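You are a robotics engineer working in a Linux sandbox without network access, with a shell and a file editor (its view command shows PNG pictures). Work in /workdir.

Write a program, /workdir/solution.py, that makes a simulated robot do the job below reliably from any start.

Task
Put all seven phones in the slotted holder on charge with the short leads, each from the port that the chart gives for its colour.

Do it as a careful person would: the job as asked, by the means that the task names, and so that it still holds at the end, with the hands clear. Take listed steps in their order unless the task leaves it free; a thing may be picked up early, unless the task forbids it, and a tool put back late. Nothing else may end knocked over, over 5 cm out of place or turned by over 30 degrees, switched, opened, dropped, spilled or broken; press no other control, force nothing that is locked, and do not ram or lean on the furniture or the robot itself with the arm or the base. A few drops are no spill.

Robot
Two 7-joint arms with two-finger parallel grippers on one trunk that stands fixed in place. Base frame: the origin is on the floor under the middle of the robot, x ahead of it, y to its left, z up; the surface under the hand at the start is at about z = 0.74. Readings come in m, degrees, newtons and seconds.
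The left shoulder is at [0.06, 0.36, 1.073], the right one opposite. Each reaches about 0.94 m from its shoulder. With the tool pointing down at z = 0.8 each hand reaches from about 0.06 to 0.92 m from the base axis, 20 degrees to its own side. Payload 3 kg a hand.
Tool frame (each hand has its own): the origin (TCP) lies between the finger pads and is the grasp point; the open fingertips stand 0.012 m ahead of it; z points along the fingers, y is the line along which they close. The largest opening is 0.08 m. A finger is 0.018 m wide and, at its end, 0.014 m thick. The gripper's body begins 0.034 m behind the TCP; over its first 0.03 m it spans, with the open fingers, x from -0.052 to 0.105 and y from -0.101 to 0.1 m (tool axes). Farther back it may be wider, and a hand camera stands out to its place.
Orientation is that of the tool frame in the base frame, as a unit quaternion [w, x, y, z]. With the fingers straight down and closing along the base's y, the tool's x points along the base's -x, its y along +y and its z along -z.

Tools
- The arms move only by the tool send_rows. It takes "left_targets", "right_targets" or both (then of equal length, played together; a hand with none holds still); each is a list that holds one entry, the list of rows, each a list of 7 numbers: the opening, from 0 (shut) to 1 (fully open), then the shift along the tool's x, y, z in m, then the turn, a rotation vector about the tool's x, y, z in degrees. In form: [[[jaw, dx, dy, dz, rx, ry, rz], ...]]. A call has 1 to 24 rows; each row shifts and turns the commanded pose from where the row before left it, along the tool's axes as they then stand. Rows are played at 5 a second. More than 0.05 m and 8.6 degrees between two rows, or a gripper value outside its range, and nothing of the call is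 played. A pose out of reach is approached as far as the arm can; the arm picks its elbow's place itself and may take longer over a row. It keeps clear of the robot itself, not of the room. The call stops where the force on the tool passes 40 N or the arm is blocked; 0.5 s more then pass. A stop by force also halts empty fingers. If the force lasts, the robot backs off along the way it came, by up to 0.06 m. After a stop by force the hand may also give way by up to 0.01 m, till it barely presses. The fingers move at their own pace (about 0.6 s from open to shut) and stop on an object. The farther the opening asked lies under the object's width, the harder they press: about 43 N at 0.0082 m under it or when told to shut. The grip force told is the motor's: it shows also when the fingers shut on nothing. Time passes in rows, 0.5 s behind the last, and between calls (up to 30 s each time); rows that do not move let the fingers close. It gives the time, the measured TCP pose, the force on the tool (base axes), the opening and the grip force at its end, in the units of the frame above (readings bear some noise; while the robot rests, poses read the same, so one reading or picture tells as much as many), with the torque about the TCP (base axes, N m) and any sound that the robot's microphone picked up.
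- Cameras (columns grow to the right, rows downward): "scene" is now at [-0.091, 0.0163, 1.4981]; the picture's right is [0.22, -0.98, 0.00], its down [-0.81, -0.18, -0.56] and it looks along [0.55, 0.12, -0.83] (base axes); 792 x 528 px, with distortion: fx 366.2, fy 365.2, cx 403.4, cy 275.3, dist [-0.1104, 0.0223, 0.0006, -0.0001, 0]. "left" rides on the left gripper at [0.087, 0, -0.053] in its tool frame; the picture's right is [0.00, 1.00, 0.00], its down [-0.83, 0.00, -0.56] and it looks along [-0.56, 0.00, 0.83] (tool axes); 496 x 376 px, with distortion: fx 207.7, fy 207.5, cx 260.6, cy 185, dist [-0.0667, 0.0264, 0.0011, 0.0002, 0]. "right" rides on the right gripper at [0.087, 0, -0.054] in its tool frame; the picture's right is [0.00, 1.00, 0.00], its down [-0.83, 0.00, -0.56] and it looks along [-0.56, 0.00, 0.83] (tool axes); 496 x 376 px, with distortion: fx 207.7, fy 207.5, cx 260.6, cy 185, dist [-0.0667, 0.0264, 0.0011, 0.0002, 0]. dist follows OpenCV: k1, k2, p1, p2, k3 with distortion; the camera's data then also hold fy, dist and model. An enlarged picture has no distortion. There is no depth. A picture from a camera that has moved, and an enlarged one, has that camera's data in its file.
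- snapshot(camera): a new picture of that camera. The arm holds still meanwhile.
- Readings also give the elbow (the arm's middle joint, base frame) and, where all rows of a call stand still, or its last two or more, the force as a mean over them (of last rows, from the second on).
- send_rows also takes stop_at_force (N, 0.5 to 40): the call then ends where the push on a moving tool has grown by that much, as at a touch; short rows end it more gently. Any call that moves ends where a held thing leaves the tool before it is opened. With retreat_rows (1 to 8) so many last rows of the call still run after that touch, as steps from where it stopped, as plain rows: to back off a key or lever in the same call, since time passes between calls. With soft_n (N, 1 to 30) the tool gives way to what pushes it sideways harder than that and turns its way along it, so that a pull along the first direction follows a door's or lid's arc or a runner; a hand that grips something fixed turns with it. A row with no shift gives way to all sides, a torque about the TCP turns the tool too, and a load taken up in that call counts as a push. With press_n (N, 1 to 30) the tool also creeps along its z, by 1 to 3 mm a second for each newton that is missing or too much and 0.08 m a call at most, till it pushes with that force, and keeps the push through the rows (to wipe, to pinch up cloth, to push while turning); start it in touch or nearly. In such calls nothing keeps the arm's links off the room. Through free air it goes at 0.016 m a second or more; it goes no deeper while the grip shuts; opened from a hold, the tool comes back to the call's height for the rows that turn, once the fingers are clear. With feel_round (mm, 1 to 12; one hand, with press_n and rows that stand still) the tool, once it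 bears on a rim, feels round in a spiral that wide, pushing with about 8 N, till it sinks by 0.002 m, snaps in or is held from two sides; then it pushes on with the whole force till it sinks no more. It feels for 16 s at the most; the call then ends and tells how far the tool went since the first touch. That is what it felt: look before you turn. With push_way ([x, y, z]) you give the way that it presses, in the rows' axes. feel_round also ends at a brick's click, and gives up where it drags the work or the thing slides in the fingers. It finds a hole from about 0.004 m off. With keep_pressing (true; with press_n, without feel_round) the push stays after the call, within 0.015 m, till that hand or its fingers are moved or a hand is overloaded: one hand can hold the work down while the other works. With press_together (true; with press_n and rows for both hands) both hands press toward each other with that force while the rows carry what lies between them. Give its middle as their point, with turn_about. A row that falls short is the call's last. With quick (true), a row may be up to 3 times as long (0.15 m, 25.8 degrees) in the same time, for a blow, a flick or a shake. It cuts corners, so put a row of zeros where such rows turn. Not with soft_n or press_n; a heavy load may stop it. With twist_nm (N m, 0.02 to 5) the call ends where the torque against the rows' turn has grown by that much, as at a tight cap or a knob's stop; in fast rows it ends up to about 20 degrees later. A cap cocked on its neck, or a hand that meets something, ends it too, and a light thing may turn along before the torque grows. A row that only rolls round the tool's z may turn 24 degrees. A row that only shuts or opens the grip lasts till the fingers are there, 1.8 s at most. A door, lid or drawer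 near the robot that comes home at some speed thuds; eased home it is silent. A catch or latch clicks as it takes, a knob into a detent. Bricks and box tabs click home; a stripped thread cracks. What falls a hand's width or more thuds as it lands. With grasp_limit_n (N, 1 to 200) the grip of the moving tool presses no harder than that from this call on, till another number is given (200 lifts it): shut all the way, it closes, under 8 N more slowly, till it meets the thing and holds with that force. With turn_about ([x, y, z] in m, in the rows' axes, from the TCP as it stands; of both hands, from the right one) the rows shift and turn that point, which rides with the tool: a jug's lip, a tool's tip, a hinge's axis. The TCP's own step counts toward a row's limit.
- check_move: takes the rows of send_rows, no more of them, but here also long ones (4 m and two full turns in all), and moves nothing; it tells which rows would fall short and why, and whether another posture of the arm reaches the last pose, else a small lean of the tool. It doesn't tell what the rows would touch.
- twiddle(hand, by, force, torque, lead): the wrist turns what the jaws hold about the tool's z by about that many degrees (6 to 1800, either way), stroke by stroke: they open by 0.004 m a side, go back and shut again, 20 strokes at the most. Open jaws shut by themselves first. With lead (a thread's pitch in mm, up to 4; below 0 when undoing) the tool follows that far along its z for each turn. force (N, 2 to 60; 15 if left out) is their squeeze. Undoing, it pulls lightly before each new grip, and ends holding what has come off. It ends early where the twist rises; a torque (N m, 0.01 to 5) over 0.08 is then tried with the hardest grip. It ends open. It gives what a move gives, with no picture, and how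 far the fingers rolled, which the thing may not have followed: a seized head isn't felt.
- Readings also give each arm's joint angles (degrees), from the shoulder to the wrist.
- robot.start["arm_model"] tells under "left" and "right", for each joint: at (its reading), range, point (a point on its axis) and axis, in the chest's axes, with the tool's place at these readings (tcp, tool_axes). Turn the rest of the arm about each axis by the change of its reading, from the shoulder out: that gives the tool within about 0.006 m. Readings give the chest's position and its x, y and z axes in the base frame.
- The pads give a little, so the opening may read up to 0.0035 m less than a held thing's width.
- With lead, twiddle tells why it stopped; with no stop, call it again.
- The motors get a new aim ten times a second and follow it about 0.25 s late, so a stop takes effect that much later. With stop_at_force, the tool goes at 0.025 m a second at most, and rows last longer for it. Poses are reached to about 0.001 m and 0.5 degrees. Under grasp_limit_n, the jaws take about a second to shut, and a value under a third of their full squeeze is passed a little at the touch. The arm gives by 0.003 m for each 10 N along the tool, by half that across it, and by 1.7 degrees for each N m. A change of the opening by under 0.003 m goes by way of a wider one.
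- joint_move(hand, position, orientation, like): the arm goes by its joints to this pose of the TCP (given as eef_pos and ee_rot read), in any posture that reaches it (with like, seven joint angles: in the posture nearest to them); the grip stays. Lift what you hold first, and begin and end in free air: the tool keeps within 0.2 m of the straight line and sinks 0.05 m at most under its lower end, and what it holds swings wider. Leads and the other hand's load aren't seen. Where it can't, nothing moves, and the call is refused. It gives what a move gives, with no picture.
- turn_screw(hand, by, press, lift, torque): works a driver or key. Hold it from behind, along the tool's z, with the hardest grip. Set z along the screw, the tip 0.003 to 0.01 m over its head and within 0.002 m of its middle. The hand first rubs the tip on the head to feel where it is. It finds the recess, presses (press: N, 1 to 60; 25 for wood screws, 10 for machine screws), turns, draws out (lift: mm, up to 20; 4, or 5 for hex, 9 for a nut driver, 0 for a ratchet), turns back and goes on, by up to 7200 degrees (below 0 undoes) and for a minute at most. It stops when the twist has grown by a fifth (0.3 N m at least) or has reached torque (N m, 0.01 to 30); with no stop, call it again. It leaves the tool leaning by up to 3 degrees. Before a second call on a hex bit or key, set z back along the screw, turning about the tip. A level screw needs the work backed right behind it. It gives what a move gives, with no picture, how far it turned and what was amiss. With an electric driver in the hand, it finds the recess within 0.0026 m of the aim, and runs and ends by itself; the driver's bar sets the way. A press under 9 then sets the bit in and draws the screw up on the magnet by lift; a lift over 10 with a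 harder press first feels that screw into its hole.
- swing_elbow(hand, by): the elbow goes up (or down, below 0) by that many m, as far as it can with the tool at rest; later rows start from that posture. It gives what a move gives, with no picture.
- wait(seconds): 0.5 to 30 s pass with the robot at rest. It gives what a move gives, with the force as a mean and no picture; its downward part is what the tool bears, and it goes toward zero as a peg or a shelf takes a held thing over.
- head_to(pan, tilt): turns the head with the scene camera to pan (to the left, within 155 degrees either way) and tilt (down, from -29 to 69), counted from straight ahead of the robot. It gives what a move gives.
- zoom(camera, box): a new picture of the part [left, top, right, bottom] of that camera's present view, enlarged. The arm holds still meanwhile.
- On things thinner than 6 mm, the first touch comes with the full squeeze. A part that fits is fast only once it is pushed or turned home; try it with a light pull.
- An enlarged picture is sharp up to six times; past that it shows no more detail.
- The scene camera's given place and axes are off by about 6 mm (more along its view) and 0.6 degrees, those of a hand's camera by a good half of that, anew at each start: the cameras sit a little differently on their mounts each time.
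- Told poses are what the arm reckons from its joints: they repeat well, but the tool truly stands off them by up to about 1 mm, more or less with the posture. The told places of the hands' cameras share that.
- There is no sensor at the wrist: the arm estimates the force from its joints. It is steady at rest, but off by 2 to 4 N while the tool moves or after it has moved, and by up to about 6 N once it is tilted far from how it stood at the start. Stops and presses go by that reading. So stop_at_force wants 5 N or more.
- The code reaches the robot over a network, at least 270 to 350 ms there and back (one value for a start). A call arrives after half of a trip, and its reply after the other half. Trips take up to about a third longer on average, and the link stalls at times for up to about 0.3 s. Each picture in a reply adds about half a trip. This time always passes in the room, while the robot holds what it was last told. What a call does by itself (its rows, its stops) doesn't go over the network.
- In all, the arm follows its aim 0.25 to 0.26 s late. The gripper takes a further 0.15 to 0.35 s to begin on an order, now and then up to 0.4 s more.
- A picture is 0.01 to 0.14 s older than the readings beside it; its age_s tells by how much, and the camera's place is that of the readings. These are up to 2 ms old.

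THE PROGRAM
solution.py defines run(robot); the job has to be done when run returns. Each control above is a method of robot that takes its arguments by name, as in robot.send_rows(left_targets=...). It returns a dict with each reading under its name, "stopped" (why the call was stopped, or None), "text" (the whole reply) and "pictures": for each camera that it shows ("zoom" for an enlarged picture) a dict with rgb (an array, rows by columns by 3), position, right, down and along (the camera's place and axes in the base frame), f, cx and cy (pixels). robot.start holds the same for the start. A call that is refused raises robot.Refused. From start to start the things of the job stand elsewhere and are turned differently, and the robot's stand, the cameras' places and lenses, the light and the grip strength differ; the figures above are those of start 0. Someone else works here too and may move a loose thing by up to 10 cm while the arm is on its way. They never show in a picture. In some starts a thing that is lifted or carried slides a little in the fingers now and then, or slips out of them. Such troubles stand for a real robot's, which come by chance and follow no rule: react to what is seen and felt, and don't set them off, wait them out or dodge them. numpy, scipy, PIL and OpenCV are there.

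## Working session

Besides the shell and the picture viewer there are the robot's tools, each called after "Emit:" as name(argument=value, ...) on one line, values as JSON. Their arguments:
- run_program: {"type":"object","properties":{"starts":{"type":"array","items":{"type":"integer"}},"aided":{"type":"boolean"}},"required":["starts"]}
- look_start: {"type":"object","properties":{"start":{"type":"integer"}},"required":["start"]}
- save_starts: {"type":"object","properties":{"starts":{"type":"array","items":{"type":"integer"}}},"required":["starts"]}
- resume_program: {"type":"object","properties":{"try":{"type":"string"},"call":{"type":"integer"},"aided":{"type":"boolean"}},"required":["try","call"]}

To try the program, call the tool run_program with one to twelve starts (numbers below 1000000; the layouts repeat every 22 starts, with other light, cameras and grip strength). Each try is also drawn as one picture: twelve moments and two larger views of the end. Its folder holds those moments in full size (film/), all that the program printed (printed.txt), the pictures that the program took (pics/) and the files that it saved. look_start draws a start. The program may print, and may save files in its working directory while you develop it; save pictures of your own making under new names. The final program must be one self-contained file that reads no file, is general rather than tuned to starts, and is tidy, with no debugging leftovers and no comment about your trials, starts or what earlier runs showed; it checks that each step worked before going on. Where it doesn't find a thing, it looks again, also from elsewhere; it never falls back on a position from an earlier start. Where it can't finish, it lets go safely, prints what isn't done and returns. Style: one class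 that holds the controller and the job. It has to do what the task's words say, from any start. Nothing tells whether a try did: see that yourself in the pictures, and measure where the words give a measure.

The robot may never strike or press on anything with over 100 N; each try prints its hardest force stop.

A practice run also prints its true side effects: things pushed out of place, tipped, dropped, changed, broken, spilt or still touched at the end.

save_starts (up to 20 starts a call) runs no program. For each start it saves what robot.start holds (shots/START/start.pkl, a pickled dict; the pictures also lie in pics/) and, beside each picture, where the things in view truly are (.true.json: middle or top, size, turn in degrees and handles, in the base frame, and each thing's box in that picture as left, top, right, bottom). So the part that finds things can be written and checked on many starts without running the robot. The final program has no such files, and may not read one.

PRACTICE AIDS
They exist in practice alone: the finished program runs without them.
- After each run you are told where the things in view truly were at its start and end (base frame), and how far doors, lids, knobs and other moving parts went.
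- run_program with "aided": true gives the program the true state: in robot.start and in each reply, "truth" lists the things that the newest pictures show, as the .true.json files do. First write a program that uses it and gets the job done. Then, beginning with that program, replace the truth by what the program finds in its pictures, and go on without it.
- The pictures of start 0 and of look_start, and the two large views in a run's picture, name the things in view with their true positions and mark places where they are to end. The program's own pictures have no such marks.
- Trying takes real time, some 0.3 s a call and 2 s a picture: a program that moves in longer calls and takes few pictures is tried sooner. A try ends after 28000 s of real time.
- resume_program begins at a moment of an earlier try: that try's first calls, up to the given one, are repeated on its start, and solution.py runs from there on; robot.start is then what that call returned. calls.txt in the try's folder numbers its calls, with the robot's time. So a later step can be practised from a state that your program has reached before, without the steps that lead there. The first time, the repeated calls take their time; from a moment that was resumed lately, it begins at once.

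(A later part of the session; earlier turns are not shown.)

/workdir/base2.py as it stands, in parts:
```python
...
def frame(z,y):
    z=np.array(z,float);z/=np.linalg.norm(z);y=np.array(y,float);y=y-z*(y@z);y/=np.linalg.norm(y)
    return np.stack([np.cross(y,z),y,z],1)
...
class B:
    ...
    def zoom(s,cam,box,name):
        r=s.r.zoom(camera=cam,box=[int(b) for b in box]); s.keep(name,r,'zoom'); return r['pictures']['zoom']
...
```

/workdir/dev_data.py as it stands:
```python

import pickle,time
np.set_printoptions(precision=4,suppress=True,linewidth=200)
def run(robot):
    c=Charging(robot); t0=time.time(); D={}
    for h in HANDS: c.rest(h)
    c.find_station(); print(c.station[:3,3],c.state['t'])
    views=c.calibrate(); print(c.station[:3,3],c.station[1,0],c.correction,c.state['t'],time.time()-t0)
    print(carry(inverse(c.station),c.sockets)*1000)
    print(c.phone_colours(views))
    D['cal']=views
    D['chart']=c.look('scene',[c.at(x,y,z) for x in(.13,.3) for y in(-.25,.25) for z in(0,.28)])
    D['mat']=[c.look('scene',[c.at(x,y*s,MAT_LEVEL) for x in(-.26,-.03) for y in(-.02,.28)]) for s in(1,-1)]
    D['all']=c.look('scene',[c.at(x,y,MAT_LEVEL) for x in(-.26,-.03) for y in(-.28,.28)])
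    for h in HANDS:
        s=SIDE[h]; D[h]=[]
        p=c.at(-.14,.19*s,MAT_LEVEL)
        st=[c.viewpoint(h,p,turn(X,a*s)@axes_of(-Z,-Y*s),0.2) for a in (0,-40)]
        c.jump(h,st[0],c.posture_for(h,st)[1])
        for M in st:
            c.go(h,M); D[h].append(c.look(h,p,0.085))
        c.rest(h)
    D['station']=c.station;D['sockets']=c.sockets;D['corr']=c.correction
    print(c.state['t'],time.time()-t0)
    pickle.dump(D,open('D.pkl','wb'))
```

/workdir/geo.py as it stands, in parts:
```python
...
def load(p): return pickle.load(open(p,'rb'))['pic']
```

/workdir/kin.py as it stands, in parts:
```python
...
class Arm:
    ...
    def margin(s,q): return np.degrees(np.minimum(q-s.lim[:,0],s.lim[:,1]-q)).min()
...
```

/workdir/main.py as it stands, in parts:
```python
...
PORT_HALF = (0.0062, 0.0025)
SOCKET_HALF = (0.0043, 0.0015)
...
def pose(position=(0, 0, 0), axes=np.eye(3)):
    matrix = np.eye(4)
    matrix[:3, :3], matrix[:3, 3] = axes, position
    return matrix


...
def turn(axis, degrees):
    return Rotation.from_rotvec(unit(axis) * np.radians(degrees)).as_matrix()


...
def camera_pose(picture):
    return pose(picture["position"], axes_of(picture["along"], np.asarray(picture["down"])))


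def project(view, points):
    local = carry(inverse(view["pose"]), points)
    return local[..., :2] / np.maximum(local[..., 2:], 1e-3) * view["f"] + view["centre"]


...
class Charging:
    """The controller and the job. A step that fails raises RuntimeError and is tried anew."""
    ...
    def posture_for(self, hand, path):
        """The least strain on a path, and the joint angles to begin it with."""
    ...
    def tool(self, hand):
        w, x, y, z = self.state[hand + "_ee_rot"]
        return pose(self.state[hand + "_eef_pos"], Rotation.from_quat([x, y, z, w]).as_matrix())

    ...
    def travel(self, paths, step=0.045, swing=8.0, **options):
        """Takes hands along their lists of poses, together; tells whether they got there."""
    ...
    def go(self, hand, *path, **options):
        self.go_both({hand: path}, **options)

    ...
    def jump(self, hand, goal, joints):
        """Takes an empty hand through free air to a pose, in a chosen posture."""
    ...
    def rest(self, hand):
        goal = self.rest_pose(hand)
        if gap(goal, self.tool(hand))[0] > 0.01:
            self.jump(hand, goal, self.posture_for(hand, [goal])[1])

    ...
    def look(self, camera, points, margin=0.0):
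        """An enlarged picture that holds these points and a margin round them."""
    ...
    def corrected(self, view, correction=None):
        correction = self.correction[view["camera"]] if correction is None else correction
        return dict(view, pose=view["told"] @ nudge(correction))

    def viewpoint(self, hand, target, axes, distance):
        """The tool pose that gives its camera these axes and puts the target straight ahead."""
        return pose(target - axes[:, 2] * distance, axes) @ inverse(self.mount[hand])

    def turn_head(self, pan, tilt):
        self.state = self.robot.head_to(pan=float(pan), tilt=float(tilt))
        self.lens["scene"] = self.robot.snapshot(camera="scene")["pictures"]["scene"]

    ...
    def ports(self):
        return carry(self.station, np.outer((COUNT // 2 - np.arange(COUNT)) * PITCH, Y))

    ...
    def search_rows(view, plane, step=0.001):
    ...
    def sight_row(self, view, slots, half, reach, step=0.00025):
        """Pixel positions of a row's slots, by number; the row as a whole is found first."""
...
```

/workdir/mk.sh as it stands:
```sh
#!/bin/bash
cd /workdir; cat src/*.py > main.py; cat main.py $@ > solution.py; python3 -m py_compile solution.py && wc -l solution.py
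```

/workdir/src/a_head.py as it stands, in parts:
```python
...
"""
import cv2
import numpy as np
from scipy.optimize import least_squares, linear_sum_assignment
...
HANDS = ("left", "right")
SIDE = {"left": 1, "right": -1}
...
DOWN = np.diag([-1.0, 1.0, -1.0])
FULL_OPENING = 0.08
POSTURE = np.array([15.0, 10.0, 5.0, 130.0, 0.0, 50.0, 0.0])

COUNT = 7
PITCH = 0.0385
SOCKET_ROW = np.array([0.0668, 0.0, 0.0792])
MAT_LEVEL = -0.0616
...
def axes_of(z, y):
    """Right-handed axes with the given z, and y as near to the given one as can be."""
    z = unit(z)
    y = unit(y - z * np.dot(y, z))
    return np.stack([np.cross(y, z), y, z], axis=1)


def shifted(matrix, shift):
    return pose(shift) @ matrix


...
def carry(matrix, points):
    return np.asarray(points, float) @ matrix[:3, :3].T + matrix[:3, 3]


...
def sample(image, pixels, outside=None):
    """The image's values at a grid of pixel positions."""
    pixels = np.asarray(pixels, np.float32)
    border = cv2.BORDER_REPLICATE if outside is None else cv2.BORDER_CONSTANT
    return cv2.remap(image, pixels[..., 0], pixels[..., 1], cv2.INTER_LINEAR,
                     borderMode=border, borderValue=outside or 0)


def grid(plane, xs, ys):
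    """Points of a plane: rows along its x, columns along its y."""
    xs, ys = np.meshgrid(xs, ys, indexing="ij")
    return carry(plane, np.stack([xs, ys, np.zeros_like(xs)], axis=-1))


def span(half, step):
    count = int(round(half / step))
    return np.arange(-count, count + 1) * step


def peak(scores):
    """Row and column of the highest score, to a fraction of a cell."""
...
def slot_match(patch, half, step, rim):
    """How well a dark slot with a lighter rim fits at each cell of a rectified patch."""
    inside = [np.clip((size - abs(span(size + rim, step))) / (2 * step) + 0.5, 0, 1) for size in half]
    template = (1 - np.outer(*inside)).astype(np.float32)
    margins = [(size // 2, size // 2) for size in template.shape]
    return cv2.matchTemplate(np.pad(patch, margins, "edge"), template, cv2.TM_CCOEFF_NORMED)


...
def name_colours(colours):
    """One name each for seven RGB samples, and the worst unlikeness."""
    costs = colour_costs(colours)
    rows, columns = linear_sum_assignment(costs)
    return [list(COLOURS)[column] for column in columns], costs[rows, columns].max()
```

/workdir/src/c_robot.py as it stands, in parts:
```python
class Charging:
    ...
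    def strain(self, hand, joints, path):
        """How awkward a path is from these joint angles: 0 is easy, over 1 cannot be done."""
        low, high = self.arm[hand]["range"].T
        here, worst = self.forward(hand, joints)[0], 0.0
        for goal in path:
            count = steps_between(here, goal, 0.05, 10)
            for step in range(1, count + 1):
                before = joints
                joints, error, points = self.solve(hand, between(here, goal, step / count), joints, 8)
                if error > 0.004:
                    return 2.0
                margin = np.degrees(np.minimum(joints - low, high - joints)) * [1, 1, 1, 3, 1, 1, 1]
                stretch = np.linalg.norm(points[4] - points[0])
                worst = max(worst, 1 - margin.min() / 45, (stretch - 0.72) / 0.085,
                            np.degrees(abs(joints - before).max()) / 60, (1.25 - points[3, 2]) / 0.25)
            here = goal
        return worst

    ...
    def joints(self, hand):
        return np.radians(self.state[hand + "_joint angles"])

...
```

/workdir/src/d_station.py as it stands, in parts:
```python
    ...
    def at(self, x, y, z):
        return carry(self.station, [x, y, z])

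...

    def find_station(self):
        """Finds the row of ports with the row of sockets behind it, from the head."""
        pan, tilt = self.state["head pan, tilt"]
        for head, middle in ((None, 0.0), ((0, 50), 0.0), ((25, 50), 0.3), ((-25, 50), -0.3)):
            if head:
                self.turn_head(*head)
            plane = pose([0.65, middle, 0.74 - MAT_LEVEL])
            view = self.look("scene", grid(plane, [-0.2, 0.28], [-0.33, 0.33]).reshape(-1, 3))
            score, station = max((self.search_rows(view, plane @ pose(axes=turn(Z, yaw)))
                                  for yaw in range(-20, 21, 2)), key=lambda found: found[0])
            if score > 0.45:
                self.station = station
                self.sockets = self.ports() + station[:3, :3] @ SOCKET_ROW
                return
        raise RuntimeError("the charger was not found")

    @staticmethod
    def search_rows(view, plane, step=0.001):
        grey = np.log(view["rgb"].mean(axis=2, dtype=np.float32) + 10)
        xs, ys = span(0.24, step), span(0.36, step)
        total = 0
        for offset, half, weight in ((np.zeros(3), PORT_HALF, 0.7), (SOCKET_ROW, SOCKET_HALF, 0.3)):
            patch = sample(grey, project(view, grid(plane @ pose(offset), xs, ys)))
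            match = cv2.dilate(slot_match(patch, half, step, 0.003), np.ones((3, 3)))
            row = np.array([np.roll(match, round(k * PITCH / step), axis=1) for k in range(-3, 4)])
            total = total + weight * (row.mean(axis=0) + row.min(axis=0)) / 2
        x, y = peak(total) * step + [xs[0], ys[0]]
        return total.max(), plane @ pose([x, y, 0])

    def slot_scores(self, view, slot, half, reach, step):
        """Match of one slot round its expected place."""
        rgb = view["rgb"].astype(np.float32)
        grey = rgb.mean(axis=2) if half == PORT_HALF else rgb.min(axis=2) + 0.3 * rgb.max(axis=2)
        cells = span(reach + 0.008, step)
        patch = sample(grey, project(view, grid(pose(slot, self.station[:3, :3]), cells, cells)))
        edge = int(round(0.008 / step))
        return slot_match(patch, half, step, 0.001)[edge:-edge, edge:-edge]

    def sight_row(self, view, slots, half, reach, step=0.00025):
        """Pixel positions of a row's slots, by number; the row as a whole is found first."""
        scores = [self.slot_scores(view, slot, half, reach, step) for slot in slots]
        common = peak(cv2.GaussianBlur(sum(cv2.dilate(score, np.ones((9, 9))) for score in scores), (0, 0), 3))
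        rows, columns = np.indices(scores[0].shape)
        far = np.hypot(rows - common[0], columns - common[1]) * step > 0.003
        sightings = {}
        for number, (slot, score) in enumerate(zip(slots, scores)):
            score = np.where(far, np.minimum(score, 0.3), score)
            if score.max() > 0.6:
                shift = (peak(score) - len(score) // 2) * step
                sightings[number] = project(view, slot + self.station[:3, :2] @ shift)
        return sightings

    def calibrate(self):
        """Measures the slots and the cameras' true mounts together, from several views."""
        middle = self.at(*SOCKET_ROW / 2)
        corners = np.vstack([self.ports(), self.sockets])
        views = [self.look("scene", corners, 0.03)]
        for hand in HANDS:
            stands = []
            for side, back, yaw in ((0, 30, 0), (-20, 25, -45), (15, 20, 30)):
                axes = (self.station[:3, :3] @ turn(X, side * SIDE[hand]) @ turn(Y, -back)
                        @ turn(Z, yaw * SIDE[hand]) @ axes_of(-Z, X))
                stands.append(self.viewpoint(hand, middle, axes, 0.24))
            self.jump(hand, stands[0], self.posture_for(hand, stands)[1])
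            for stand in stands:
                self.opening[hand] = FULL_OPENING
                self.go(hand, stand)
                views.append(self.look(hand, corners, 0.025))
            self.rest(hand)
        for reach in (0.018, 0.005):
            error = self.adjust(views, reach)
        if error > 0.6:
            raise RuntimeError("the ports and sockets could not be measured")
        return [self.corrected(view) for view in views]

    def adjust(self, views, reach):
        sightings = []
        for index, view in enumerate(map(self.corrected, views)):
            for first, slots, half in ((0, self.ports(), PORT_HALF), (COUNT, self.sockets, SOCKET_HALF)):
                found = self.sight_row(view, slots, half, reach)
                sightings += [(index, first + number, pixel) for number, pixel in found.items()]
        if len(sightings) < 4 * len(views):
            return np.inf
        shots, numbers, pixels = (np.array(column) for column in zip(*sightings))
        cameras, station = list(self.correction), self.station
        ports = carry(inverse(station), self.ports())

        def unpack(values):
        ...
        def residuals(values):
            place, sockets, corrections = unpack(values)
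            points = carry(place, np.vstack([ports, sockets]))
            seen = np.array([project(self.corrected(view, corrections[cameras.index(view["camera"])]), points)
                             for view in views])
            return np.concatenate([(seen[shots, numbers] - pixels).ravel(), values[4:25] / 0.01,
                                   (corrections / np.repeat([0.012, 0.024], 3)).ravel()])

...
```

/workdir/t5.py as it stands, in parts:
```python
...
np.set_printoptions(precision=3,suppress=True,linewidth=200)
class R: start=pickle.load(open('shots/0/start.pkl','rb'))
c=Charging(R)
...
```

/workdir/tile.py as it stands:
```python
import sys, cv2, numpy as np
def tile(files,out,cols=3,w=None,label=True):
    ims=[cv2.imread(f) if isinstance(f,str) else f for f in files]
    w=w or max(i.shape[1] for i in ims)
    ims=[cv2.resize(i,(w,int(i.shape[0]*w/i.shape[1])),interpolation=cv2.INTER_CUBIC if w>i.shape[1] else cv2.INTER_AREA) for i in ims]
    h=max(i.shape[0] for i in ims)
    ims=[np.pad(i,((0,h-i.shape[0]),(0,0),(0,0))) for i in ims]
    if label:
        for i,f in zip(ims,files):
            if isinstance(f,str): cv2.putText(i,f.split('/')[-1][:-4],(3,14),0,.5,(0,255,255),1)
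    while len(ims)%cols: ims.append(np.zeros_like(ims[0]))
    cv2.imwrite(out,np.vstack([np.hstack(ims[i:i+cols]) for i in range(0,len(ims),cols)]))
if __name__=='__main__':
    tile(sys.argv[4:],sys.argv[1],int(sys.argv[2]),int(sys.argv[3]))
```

```bash
cd /workdir && cat > t6.py <<'E'
from main import *
import pickle,time,sys
np.set_printoptions(precision=4,suppress=True,linewidth=200)
class R: start=pickle.load(open('shots/0/start.pkl','rb'))
for s in (0,1):
  D=pickle.load(open(f'runs/009_start{s}/D.pkl','rb'))
  c=Charging(R); c.station=D['station'];c.sockets=D['sockets'];c.correction=D['corr']
  views=D['cal']
  obs=[]
  for i,v in enumerate(views):
    for first,slots,half in ((0,c.ports(),PORT_HALF),(7,c.sockets,SOCKET_HALF)):
        f=c.sight_row(v,slots,half,0.005)
        e=np.array([p-project(v,slots[n]) for n,p in f.items()]); print(i,first,len(f),round(v['f']),e.mean(0),e.std(0))
        obs+=[(i,first+n,p) for n,p in f.items()]
  cams=['scene','left','right']
  sh,nu,px=map(np.array,zip(*obs))
  for usescene in (1,0):
    m=(sh>0)|bool(usescene)
    def res(v):
        P=v[:42].reshape(14,3);co=v[42:].reshape(3,6)
        seen=np.array([project(c.corrected(w,co[cams.index(w['camera'])]),P) for w in views])
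        return np.r_[(seen[sh,nu]-px)[m].ravel()/.15,(co/np.repeat([.003,.006],3)/np.array([[2],[1],[1]])).ravel()]
    o=least_squares(res,np.r_[c.ports().ravel(),c.sockets.ravel(),np.zeros(18)],loss='soft_l1',x_scale=.001)
    P=o.x[:42].reshape(14,3); print(P[3],P[10],(P[0]-P[6])/6,o.x[42:].reshape(3,6))
    C=np.linalg.inv(o.jac.T@o.jac); print('sd',np.sqrt(np.diag(C))[9:12],np.sqrt(np.diag(C))[48:54])
E
python3 t6.py
```

```text
0 0 7 2111 [0.008  0.0475] [0.1126 0.0463]
0 7 7 2111 [-0.0045 -0.0444] [0.0164 0.0112]
1 0 7 384 [0.0641 0.4355] [0.0537 0.0266]
1 7 7 384 [0.0475 0.4112] [0.0153 0.0343]
2 0 7 330 [ 0.0924 -0.2427] [0.0912 0.0276]
2 7 7 330 [ 0.158  -0.3589] [0.0463 0.0221]
3 0 7 376 [-0.1731  0.0131] [0.0769 0.0763]
3 7 7 376 [-0.2083 -0.1884] [0.107  0.0279]
4 0 7 384 [ 0.1959 -0.0064] [0.0946 0.0361]
4 7 7 384 [0.2427 0.002 ] [0.0302 0.036 ]
5 0 7 328 [ 0.1585 -0.1464] [0.0606 0.022 ]
5 7 7 328 [ 0.1252 -0.0834] [0.0936 0.0231]
6 0 7 378 [-0.4351  0.0883] [0.0388 0.0243]
6 7 7 378 [-0.4542  0.1024] [0.1111 0.087 ]
[0.5673 0.0651 0.7963] [0.6349 0.0656 0.8764] [-0.0002  0.039  -0.0001] [[ 0.0052  0.0032 -0.0268 -0.0036 -0.0048  0.0017]
 [-0.0014 -0.0009 -0.0004  0.0013  0.0115 -0.0035]
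 [ 0.0018 -0.004  -0.001  -0.0042 -0.0004 -0.0078]]
sd [0.0003 0.0001 0.0006] [0.0006 0.0003 0.0021 0.001  0.0023 0.0036]
[0.5654 0.0647 0.7936] [0.6373 0.0656 0.8785] [-0.0004  0.0414 -0.0001] [[-0.      0.     -0.      0.      0.      0.    ]
 [-0.0019 -0.001  -0.0153  0.0012  0.0131 -0.0068]
 [ 0.0014 -0.0046 -0.0159 -0.0054  0.0016 -0.0112]]
sd [0.0017 0.0003 0.0025] [0.0007 0.0004 0.0131 0.0011 0.0027 0.0045]
0 0 7 2084 [-0.0151 -0.0012] [0.0406 0.0609]
0 7 7 2084 [0.0183 0.0017] [0.0475 0.0457]
1 0 7 384 [0.072  0.1105] [0.0429 0.0544]
1 7 7 384 [0.0405 0.1387] [0.0355 0.0366]
2 0 7 329 [-0.6618 -0.1804] [0.0873 0.0577]
2 7 7 329 [-0.5974  0.001 ] [0.1582 0.0102]
3 0 7 378 [ 0.2589 -0.1014] [0.0579 0.0465]
3 7 7 378 [ 0.3463 -0.0145] [0.0677 0.0362]
4 0 7 384 [0.1274 0.113 ] [0.0694 0.063 ]
4 7 7 384 [ 0.1674 -0.0519] [0.0625 0.0467]
5 0 7 328 [-0.4948 -0.0983] [0.0404 0.0315]
5 7 7 328 [-0.6574 -0.1509] [0.0967 0.0512]
6 0 7 380 [0.1161 0.1343] [0.0446 0.0337]
6 7 7 380 [0.1864 0.0497] [0.0274 0.0372]
[0.5667 0.115  0.7968] [0.6344 0.1149 0.8769] [0.0001 0.039  0.    ] [[-0.0087  0.0012 -0.0346  0.0027 -0.005   0.0023]
 [-0.0022 -0.0009 -0.0015  0.0017 -0.0027  0.0051]
 [ 0.0031 -0.0029  0.0022 -0.0007  0.0074  0.0034]]
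sd [0.0003 0.0001 0.0006] [0.0005 0.0003 0.0025 0.0008 0.0022 0.0033]
[0.5658 0.1153 0.7954] [0.6357 0.1151 0.878 ] [0.0001 0.0403 0.    ] [[ 0.     -0.      0.      0.     -0.      0.    ]
 [-0.0021 -0.001  -0.0093  0.0016 -0.0035  0.006 ]
 [ 0.0034 -0.003  -0.0055 -0.0006  0.0067  0.0044]]
sd [0.0007 0.0002 0.0013] [0.0006 0.0003 0.0062 0.0008 0.0025 0.0036]
```

```bash
cd /workdir && cat > dv.py <<'E'
import json,glob,cv2,numpy as np,pickle
from main import *
np.set_printoptions(precision=4,suppress=True,linewidth=200)
class R: start=pickle.load(open('/workdir/shots/0/start.pkl','rb'))
def loadview(png,camera='scene'):
    j=json.load(open(png[:-4]+'.json')); P=camera_pose(j)
    return dict(camera=camera,told=P,pose=P,rgb=cv2.imread(png)[:,:,::-1].copy(),f=j['f'],centre=np.array([j['cx'],j['cy']]))
from tile import tile
def show(ims,cols=3,w=None,out='viz/a.png'):
    o=[]
    for i in ims:
        if isinstance(i,dict): i=i['rgb']
        if i.dtype!=np.uint8: i=np.clip(i,0,255).astype(np.uint8)
        o.append(np.ascontiguousarray(i[:,:,::-1] if i.ndim==3 else np.dstack([i]*3)))
    tile(o,out,cols,w)
E
cat > t7.py <<'E'
from dv import *
ims=[]
for s in (0,1,2,12):
    f=sorted(glob.glob(f'runs/009_start{s}/pics/*zoom.png'))[0]; v=loadview(f); ims.append(v)
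    plane=pose([.65,0,.8016])
    for yaw in (-2,0,2,6):
        sc,S=Charging.search_rows(v,plane@pose(axes=turn(Z,yaw))); print(s,yaw,round(sc,2),S[:3,3])
show(ims,2)
E
python3 t7.py
```

```text
0 -2 0.48 [0.5652 0.069  0.8016]
0 0 0.71 [0.5645 0.0688 0.8016]
0 2 0.61 [0.5649 0.0681 0.8016]
0 6 0.34 [0.6418 0.0603 0.8016]
1 -2 0.34 [0.5608 0.1073 0.8016]
1 0 0.44 [0.559  0.1071 0.8016]
1 2 0.36 [0.6321 0.1355 0.8016]
1 6 0.32 [0.681  0.1047 0.8016]
2 -2 0.35 [ 0.6005 -0.0733  0.8016]
2 0 0.4 [ 0.6464 -0.0728  0.8016]
2 2 0.39 [ 0.641  -0.1116  0.8016]
2 6 0.32 [ 0.6358 -0.1115  0.8016]
12 -2 0.65 [0.7137 0.0304 0.8016]
12 0 0.86 [0.7127 0.0295 0.8016]
12 2 0.64 [0.7137 0.0284 0.8016]
12 6 0.32 [0.7032 0.0286 0.8016]
```

View /workdir/viz/a.png

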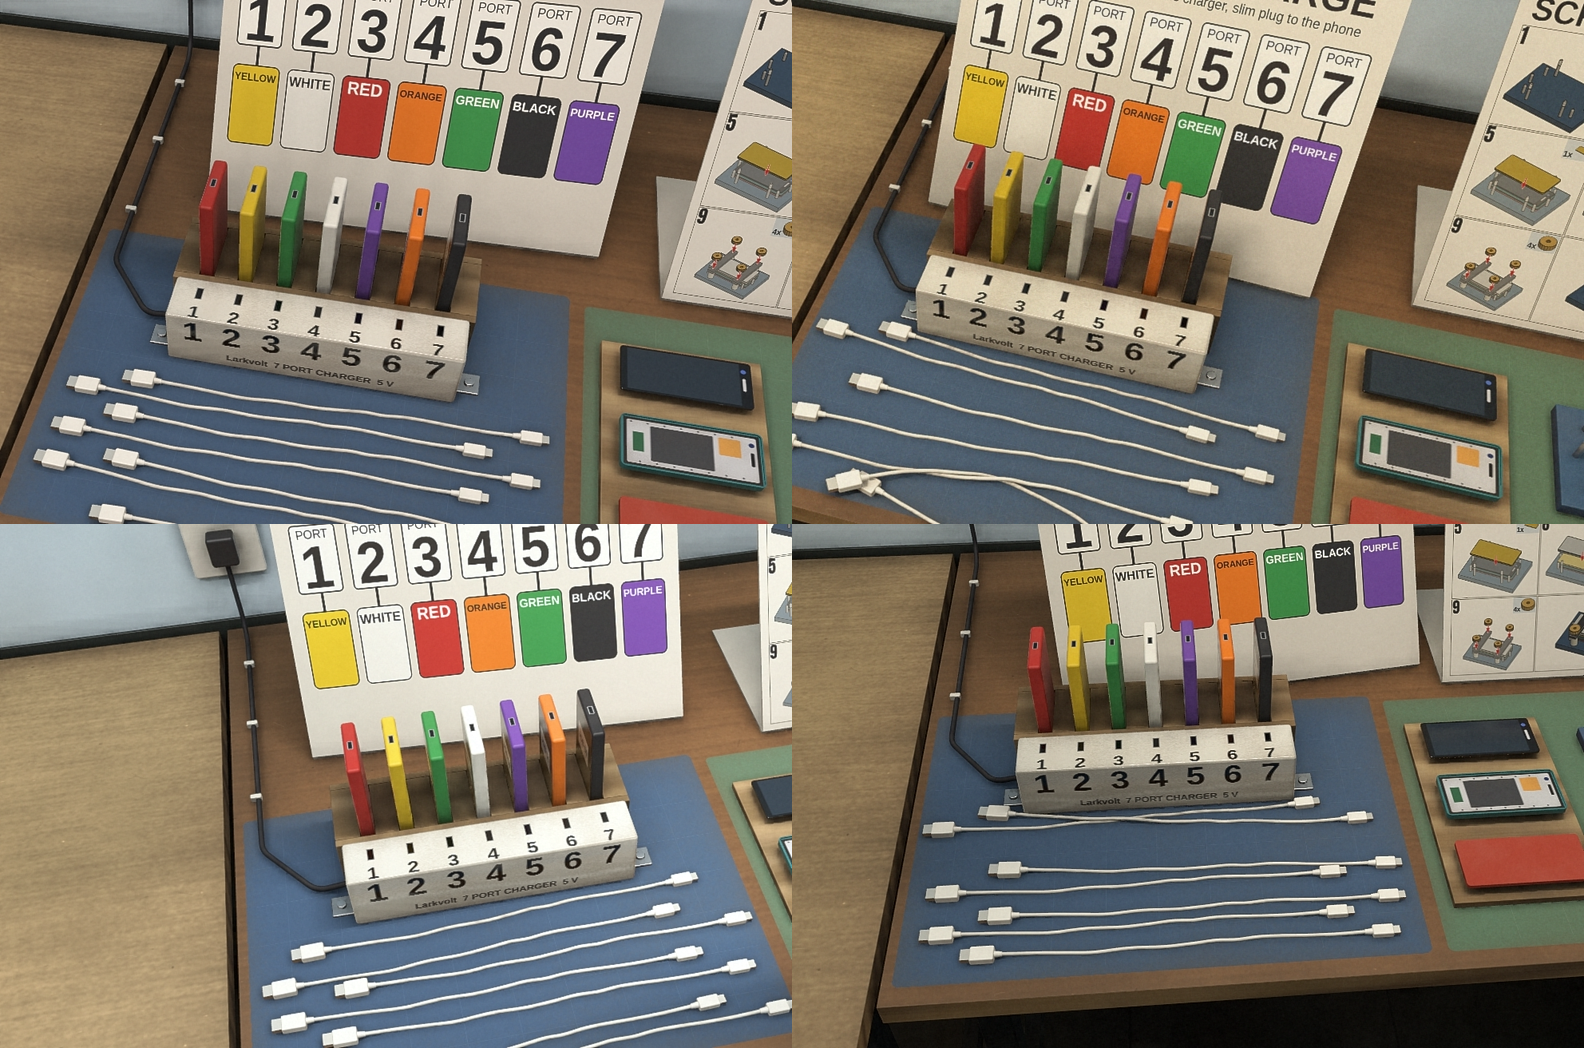

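```bash
cd /workdir && python3 - <<'E'
s=open('src/d_station.py').read()
a=s.index('    def find_station'); b=s.index('    def slot_scores')
s=s[:a]+'''    def find_station(self):
        """Finds the row of ports with the row of sockets behind it, from the head."""
        for head, middle in ((None, 0.0), ((0, 50), 0.0), ((25, 50), 0.3), ((-25, 50), -0.3)):
            if head:
                self.turn_head(*head)
            plane = pose([0.65, middle, TABLE_HEIGHT - MAT_LEVEL])
            view = self.look("scene", grid(plane, [-0.2, 0.28], [-0.33, 0.33]).reshape(-1, 3))
            score, self.station = self.search_rows(view, plane)
            if score > 0.5:
                self.sockets = self.ports() + self.station[:3, :3] @ SOCKET_ROW
                return
        raise RuntimeError("the charger was not found")

    @staticmethod
    def search_rows(view, plane, step=0.001):
        """The best row of seven evenly spaced slots: its score and its frame."""
        grey = np.log(view["rgb"].mean(axis=2, dtype=np.float32) + 10)
        xs, ys = span(0.28, step), span(0.36, step)
        ports, sockets = (
            slot_match(sample(grey, project(view, grid(shifted(plane, Z * height), xs, ys))), half, step, 0.003)
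            for height, half in ((0, PORT_HALF), (SOCKET_ROW[2], SOCKET_HALF)))
        peaks = np.argwhere((ports == cv2.dilate(ports, np.ones((7, 7)))) & (ports > 0.5))
        ports, sockets = cv2.dilate(ports, np.ones((3, 3))), cv2.dilate(sockets, np.ones((9, 9)))
        length = (COUNT - 1) * PITCH / step
        best = (0.0, None)
        for right in peaks:
            offsets = peaks - right
            for offset in offsets[(abs(np.hypot(*offsets.T) / length - 1) < 0.06) & (offsets[:, 1] > 0.9 * length)]:
                cells = right + np.outer(np.linspace(0, 1, COUNT), offset)
                axes = axes_of(Z, np.r_[offset, 0])
                in_front = sample(ports, cells[None, :, ::-1], 0)
                behind = sample(sockets, (cells + axes[:2, 0] * SOCKET_ROW[0] / step)[None, :, ::-1], 0)
                score = 0.35 * (in_front.mean() + in_front.min()) + 0.3 * behind.mean()
                if score > best[0]:
                    best = (score, plane @ pose([*(cells.mean(axis=0) * step + [xs[0], ys[0]]), 0], axes))
        return best

'''+s[b:]
s=s.replace('''            if score.max() > 0.6:
                shift = (peak(score) - len(score) // 2) * step
                sightings[number] = project(view, slot + self.station[:3, :2] @ shift)
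''','''            shift = (peak(score) - len(score) // 2) * step
            pixel = project(view, slot + self.station[:3, :2] @ shift)
            if score.max() > 0.6 and in_picture(view, pixel, 10):
                sightings[number] = pixel
''')
a=s.index('    def calibrate'); b=s.index('    def adjust')
s=s[:a]+'''    def calibrate(self):
        """Measures the slots and the cameras' true mounts together, from several views and a touch."""
        views, heights = [self.look("scene", np.vstack([self.ports(), self.sockets]), 0.03)], []
        for hand in HANDS:
            stands = []
            for side, back, yaw in ((0, 30, 0), (-25, 25, -45), (20, 25, 30)):
                axes = (self.station[:3, :3] @ turn(X, side * SIDE[hand]) @ turn(Y, -back)
                        @ turn(Z, yaw * SIDE[hand]) @ axes_of(-Z, X))
                stands.append(self.viewpoint(hand, self.at(*SOCKET_ROW / 2), axes, 0.23))
            self.opening[hand] = FULL_OPENING
            self.jump(hand, stands[0], self.posture_for(hand, stands)[1])
            for stand in stands:
                self.go(hand, stand)
                views.append(self.look(hand, np.vstack([self.ports(), self.sockets]), 0.025))
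            if self.adjust(views, 0.018, heights) > 1.0:
                raise RuntimeError("the ports and sockets could not be measured")
            heights.append(self.feel_height(hand))
            self.rest(hand)
        self.adjust(views, 0.008, heights)
        return [self.corrected(view) for view in views]

    def feel_height(self, hand):
        """The height of the charger's top, felt with the fingertips in front of the ports."""
        touch = self.station @ pose([-0.014, PITCH / 2 * SIDE[hand], FINGER_TIP], DOWN)
        self.opening[hand] = 0.004
        self.go(hand, shifted(touch, self.station[:3, :3] @ [-0.04, 0, 0.1]), shifted(touch, Z * 0.018))
        self.travel({hand: [shifted(touch, Z * -0.02)]}, step=0.003, stop_at_force=6)
        felt = self.state["stopped"]
        height = self.tool(hand)[2, 3] - FINGER_TIP
        self.go(hand, shifted(touch, Z * 0.03), shifted(touch, self.station[:3, :3] @ [-0.1, 0, 0.16]))
        if not felt:
            raise RuntimeError("the charger's top was not felt")
        return height

'''+s[b:]
s=s.replace('def adjust(self, views, reach):','def adjust(self, views, reach, heights):\n        """Fits the station and the mounts to the slots seen; gives the usual error in pixels."""')
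s=s.replace('''values[4:25] / 0.01,
''','''values[4:25] / 0.002,
                                   np.repeat((place[2, 3] - np.array(heights)) / 0.0005, 10),
''')
s+='''    def read_chart(self):
        """The colours of the chart's cards, from port 1 to port 7."""
        for width in (0.3, 0.45):
            view = self.look("scene", [self.at(x, y, z) for x in (0.1, 0.3) for y in (-width, width)
                                       for z in (-0.02, 0.24)])
            worst, names = self.read_cards(view)
            if worst < 0.6:
                return names
        raise RuntimeError("the chart could not be read")

    def read_cards(self, view):
        rgb = cv2.GaussianBlur(view["rgb"], (0, 0), 1).astype(np.float32)
        shown = np.ones(rgb.shape[:2], np.uint8)
        for socket in self.sockets:
            outline = carry(pose(socket, self.station[:3, :3]), box_corners(0.038, 0.009, -0.14, 0.002))
            cv2.fillConvexPoly(shown, cv2.convexHull(project(view, outline).astype(np.int32)), 0)
        scale = view["f"] / np.linalg.norm(self.at(0.2, 0, 0.1) - view["pose"][:3, 3])
        vivid = (rgb.max(axis=2) > 1.9 * rgb.min(axis=2) + 5).astype(np.uint8) & shown
        vivid = cv2.morphologyEx(vivid, cv2.MORPH_OPEN, disc(0.009 * scale))
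        _, _, stats, centres = cv2.connectedComponentsWithStats(vivid)
        areas = stats[:, cv2.CC_STAT_AREA] / scale ** 2
        centres = centres[(areas > 0.0008) & (areas < 0.008)]
        cells = np.stack(np.meshgrid(span(0.3, 0.05), span(0.3, 0.05)), axis=-1).reshape(-1, 2)
        best = (np.inf, None)
        for left, right in itertools.combinations(sorted(centres, key=lambda centre: centre[0]), 2):
            for first, last in itertools.combinations(range(COUNT), 2):
                pitch = (right - left) / (last - first)
                if last - first < 3 or not 0.03 < pitch[0] / scale < 0.09 or abs(pitch[1]) > 0.6 * pitch[0]:
                    continue
                pixels = (left + np.outer(np.arange(COUNT) - first, pitch))[:, None] + cells * pitch[0]
                weights = sample(shown.astype(np.float32), pixels, 0)[..., None]
                if weights.mean(axis=1).min() > 0.3:
                    names, worst = name_colours((sample(rgb, pixels) * weights).sum(axis=1) / weights.sum(axis=1))
                    best = min(best, (worst, names), key=lambda found: found[0])
        return best

'''
open('src/d_station.py','w').write(s)
s=open('src/a_head.py').read()
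s=s.replace('import cv2\n','import itertools\n\nimport cv2\n')
s=s.replace('FULL_OPENING = 0.08\n','FULL_OPENING = 0.08\nFINGER_TIP = 0.012\nTABLE_HEIGHT = 0.74\n')
s=s.replace('''def grid(plane''','''def in_picture(view, pixels, margin=0):
    size = np.array(view["rgb"].shape[1::-1])
    return ((pixels >= margin) & (pixels <= size - 1 - margin)).all(axis=-1)


def disc(radius):
    size = 2 * int(round(radius)) + 1
    return cv2.getStructuringElement(cv2.MORPH_ELLIPSE, (size, size))


def box_corners(half_x, half_y, low, high):
    return np.array(list(itertools.product((-half_x, half_x), (-half_y, half_y), (low, high))))


def grid(plane''')
s=s.replace('borderValue=outside or 0','borderValue=outside or 0')
open('src/a_head.py','w').write(s)
E
./mk.sh dev_data.py; cat > t7.py <<'E'
from dv import *
import time
ims=[]
for s in (0,1,2,12):
    f=sorted(glob.glob(f'runs/009_start{s}/pics/*zoom.png'))[0]; v=loadview(f); ims.append(v)
    plane=pose([.65,0,.8016]); t=time.time()
    sc,S=Charging.search_rows(v,plane); print(s,round(sc,2),S[:3,3],S[1,0],time.time()-t)
    c=Charging(R); c.station=S; c.sockets=c.ports()+SOCKET_ROW
    print(c.read_cards(v),time.time()-t)
c.station=pose([.715,.03,.8016])
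for hand in HANDS:
  for side, back, yaw in ((0, 30, 0), (-25, 25, -45), (20, 25, 30),(0,40,0),(-25,35,-45),(20,35,30)):
    axes = (turn(X, side * SIDE[hand]) @ turn(Y, -back)@ turn(Z, yaw * SIDE[hand]) @ axes_of(-Z, X))
    M=c.viewpoint(hand, c.at(*SOCKET_ROW / 2), axes, 0.23); print(hand,M[:3,3],c.posture_for(hand,[M,M]))
E
python3 t7.py
```

```text
591 solution.py
0 0.93 [0.566  0.0685 0.8016] 0.00881023074153304 0.10055327415466309
(np.float64(0.19735616153852795), ['yellow', 'white', 'red', 'orange', 'green', 'black', 'purple']) 0.14451956748962402
1 0.9 [0.5605 0.1075 0.8016] 0.004484259845992251 0.07663631439208984
(np.float64(0.20588495557887299), ['yellow', 'white', 'red', 'orange', 'green', 'black', 'purple']) 0.11380767822265625
2 0.88 [ 0.5625 -0.082   0.8016] 0.013512279797026393 0.07367157936096191
(np.float64(0.2185207284036601), ['yellow', 'white', 'red', 'orange', 'green', 'black', 'purple']) 0.11621904373168945
12 0.93 [0.714  0.0295 0.8016] 0.0 0.07796001434326172
(np.float64(0.20258825785541895), ['yellow', 'white', 'red', 'orange', 'green', 'black', 'purple']) 0.12130093574523926
left [0.7157 0.0294 0.9811] (0.0, array([ 0.3808,  0.7339,  0.1181,  1.2047, -0.0483,  1.2729,  0.4877]))
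left [0.7167 0.0608 0.9778] (0.0, array([ 0.3407,  0.631 ,  0.1072,  1.3994, -0.0385,  1.1126, -0.2507]))
left [0.7233 0.0013 0.9796] (np.float64(0.16877266337471042), array([ 0.4387,  0.8913,  0.1139,  0.9266, -0.0988,  1.4395,  1.0099]))
left [0.692  0.0294 0.9733] (0.0, array([ 0.4017,  0.5521,  0.1099,  1.5642, -0.1315,  0.9431,  0.567 ]))
left [0.6934 0.0576 0.971 ] (0.0, array([ 0.3695,  0.4945,  0.0977,  1.6791, -0.1247,  0.8294, -0.0932]))
left [0.6993 0.0035 0.9735] (0.0, array([ 0.4486,  0.6532,  0.1082,  1.3815, -0.1796,  1.0838,  1.0374]))
right [0.7163 0.0303 0.9796] (np.float64(0.14951267207602026), array([ 0.4529,  0.8757,  0.1339,  0.9662, -0.0642,  1.3657,  0.5574]))
right [ 0.7173 -0.0005  0.9764] (0.0, array([ 0.4081,  0.7409,  0.1257,  1.22  , -0.0568,  1.1814, -0.1735]))
right [0.7236 0.0581 0.9782] (2.0, None)
right [0.6928 0.0303 0.9719] (0.0, array([ 0.4697,  0.6608,  0.1245,  1.3881, -0.1512,  1.0138,  0.6393]))
right [0.6943 0.0026 0.9697] (0.0, array([ 0.4373,  0.5883,  0.113 ,  1.5296, -0.1485,  0.8909, -0.0117]))
right [0.6999 0.0559 0.9722] (np.float64(0.04577932478415825), array([ 0.5199,  0.7854,  0.1193,  1.1605, -0.1932,  1.1767,  1.0963]))
```

```bash
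cd /workdir && python3 - <<'E'
s=open('src/c_robot.py').read()
s=s.replace('''                stretch = np.linalg.norm(points[4] - points[0])
                worst = max(worst, 1 - margin.min() / 45, (stretch - 0.72) / 0.085,''','''                worst = max(worst, 1 - margin.min() / 45, (75 - np.degrees(joints[3])) / 38,''')
open('src/c_robot.py','w').write(s)
s=open('src/d_station.py').read()
s=s.replace("((0, 30, 0), (-25, 25, -45), (20, 25, 30))","((0, 42, 0), (-25, 25, -45), (20, 36, 30))")
open('src/d_station.py','w').write(s)
E
./mk.sh dev_data.py; cat > t8.py <<'E'
from dv import *
D=pickle.load(open('runs/009_start1/D.pkl','rb'))
show(D['mat']+D['left']+D['right'],2,792)
E
python3 t8.py
```

```text
590 solution.py
```

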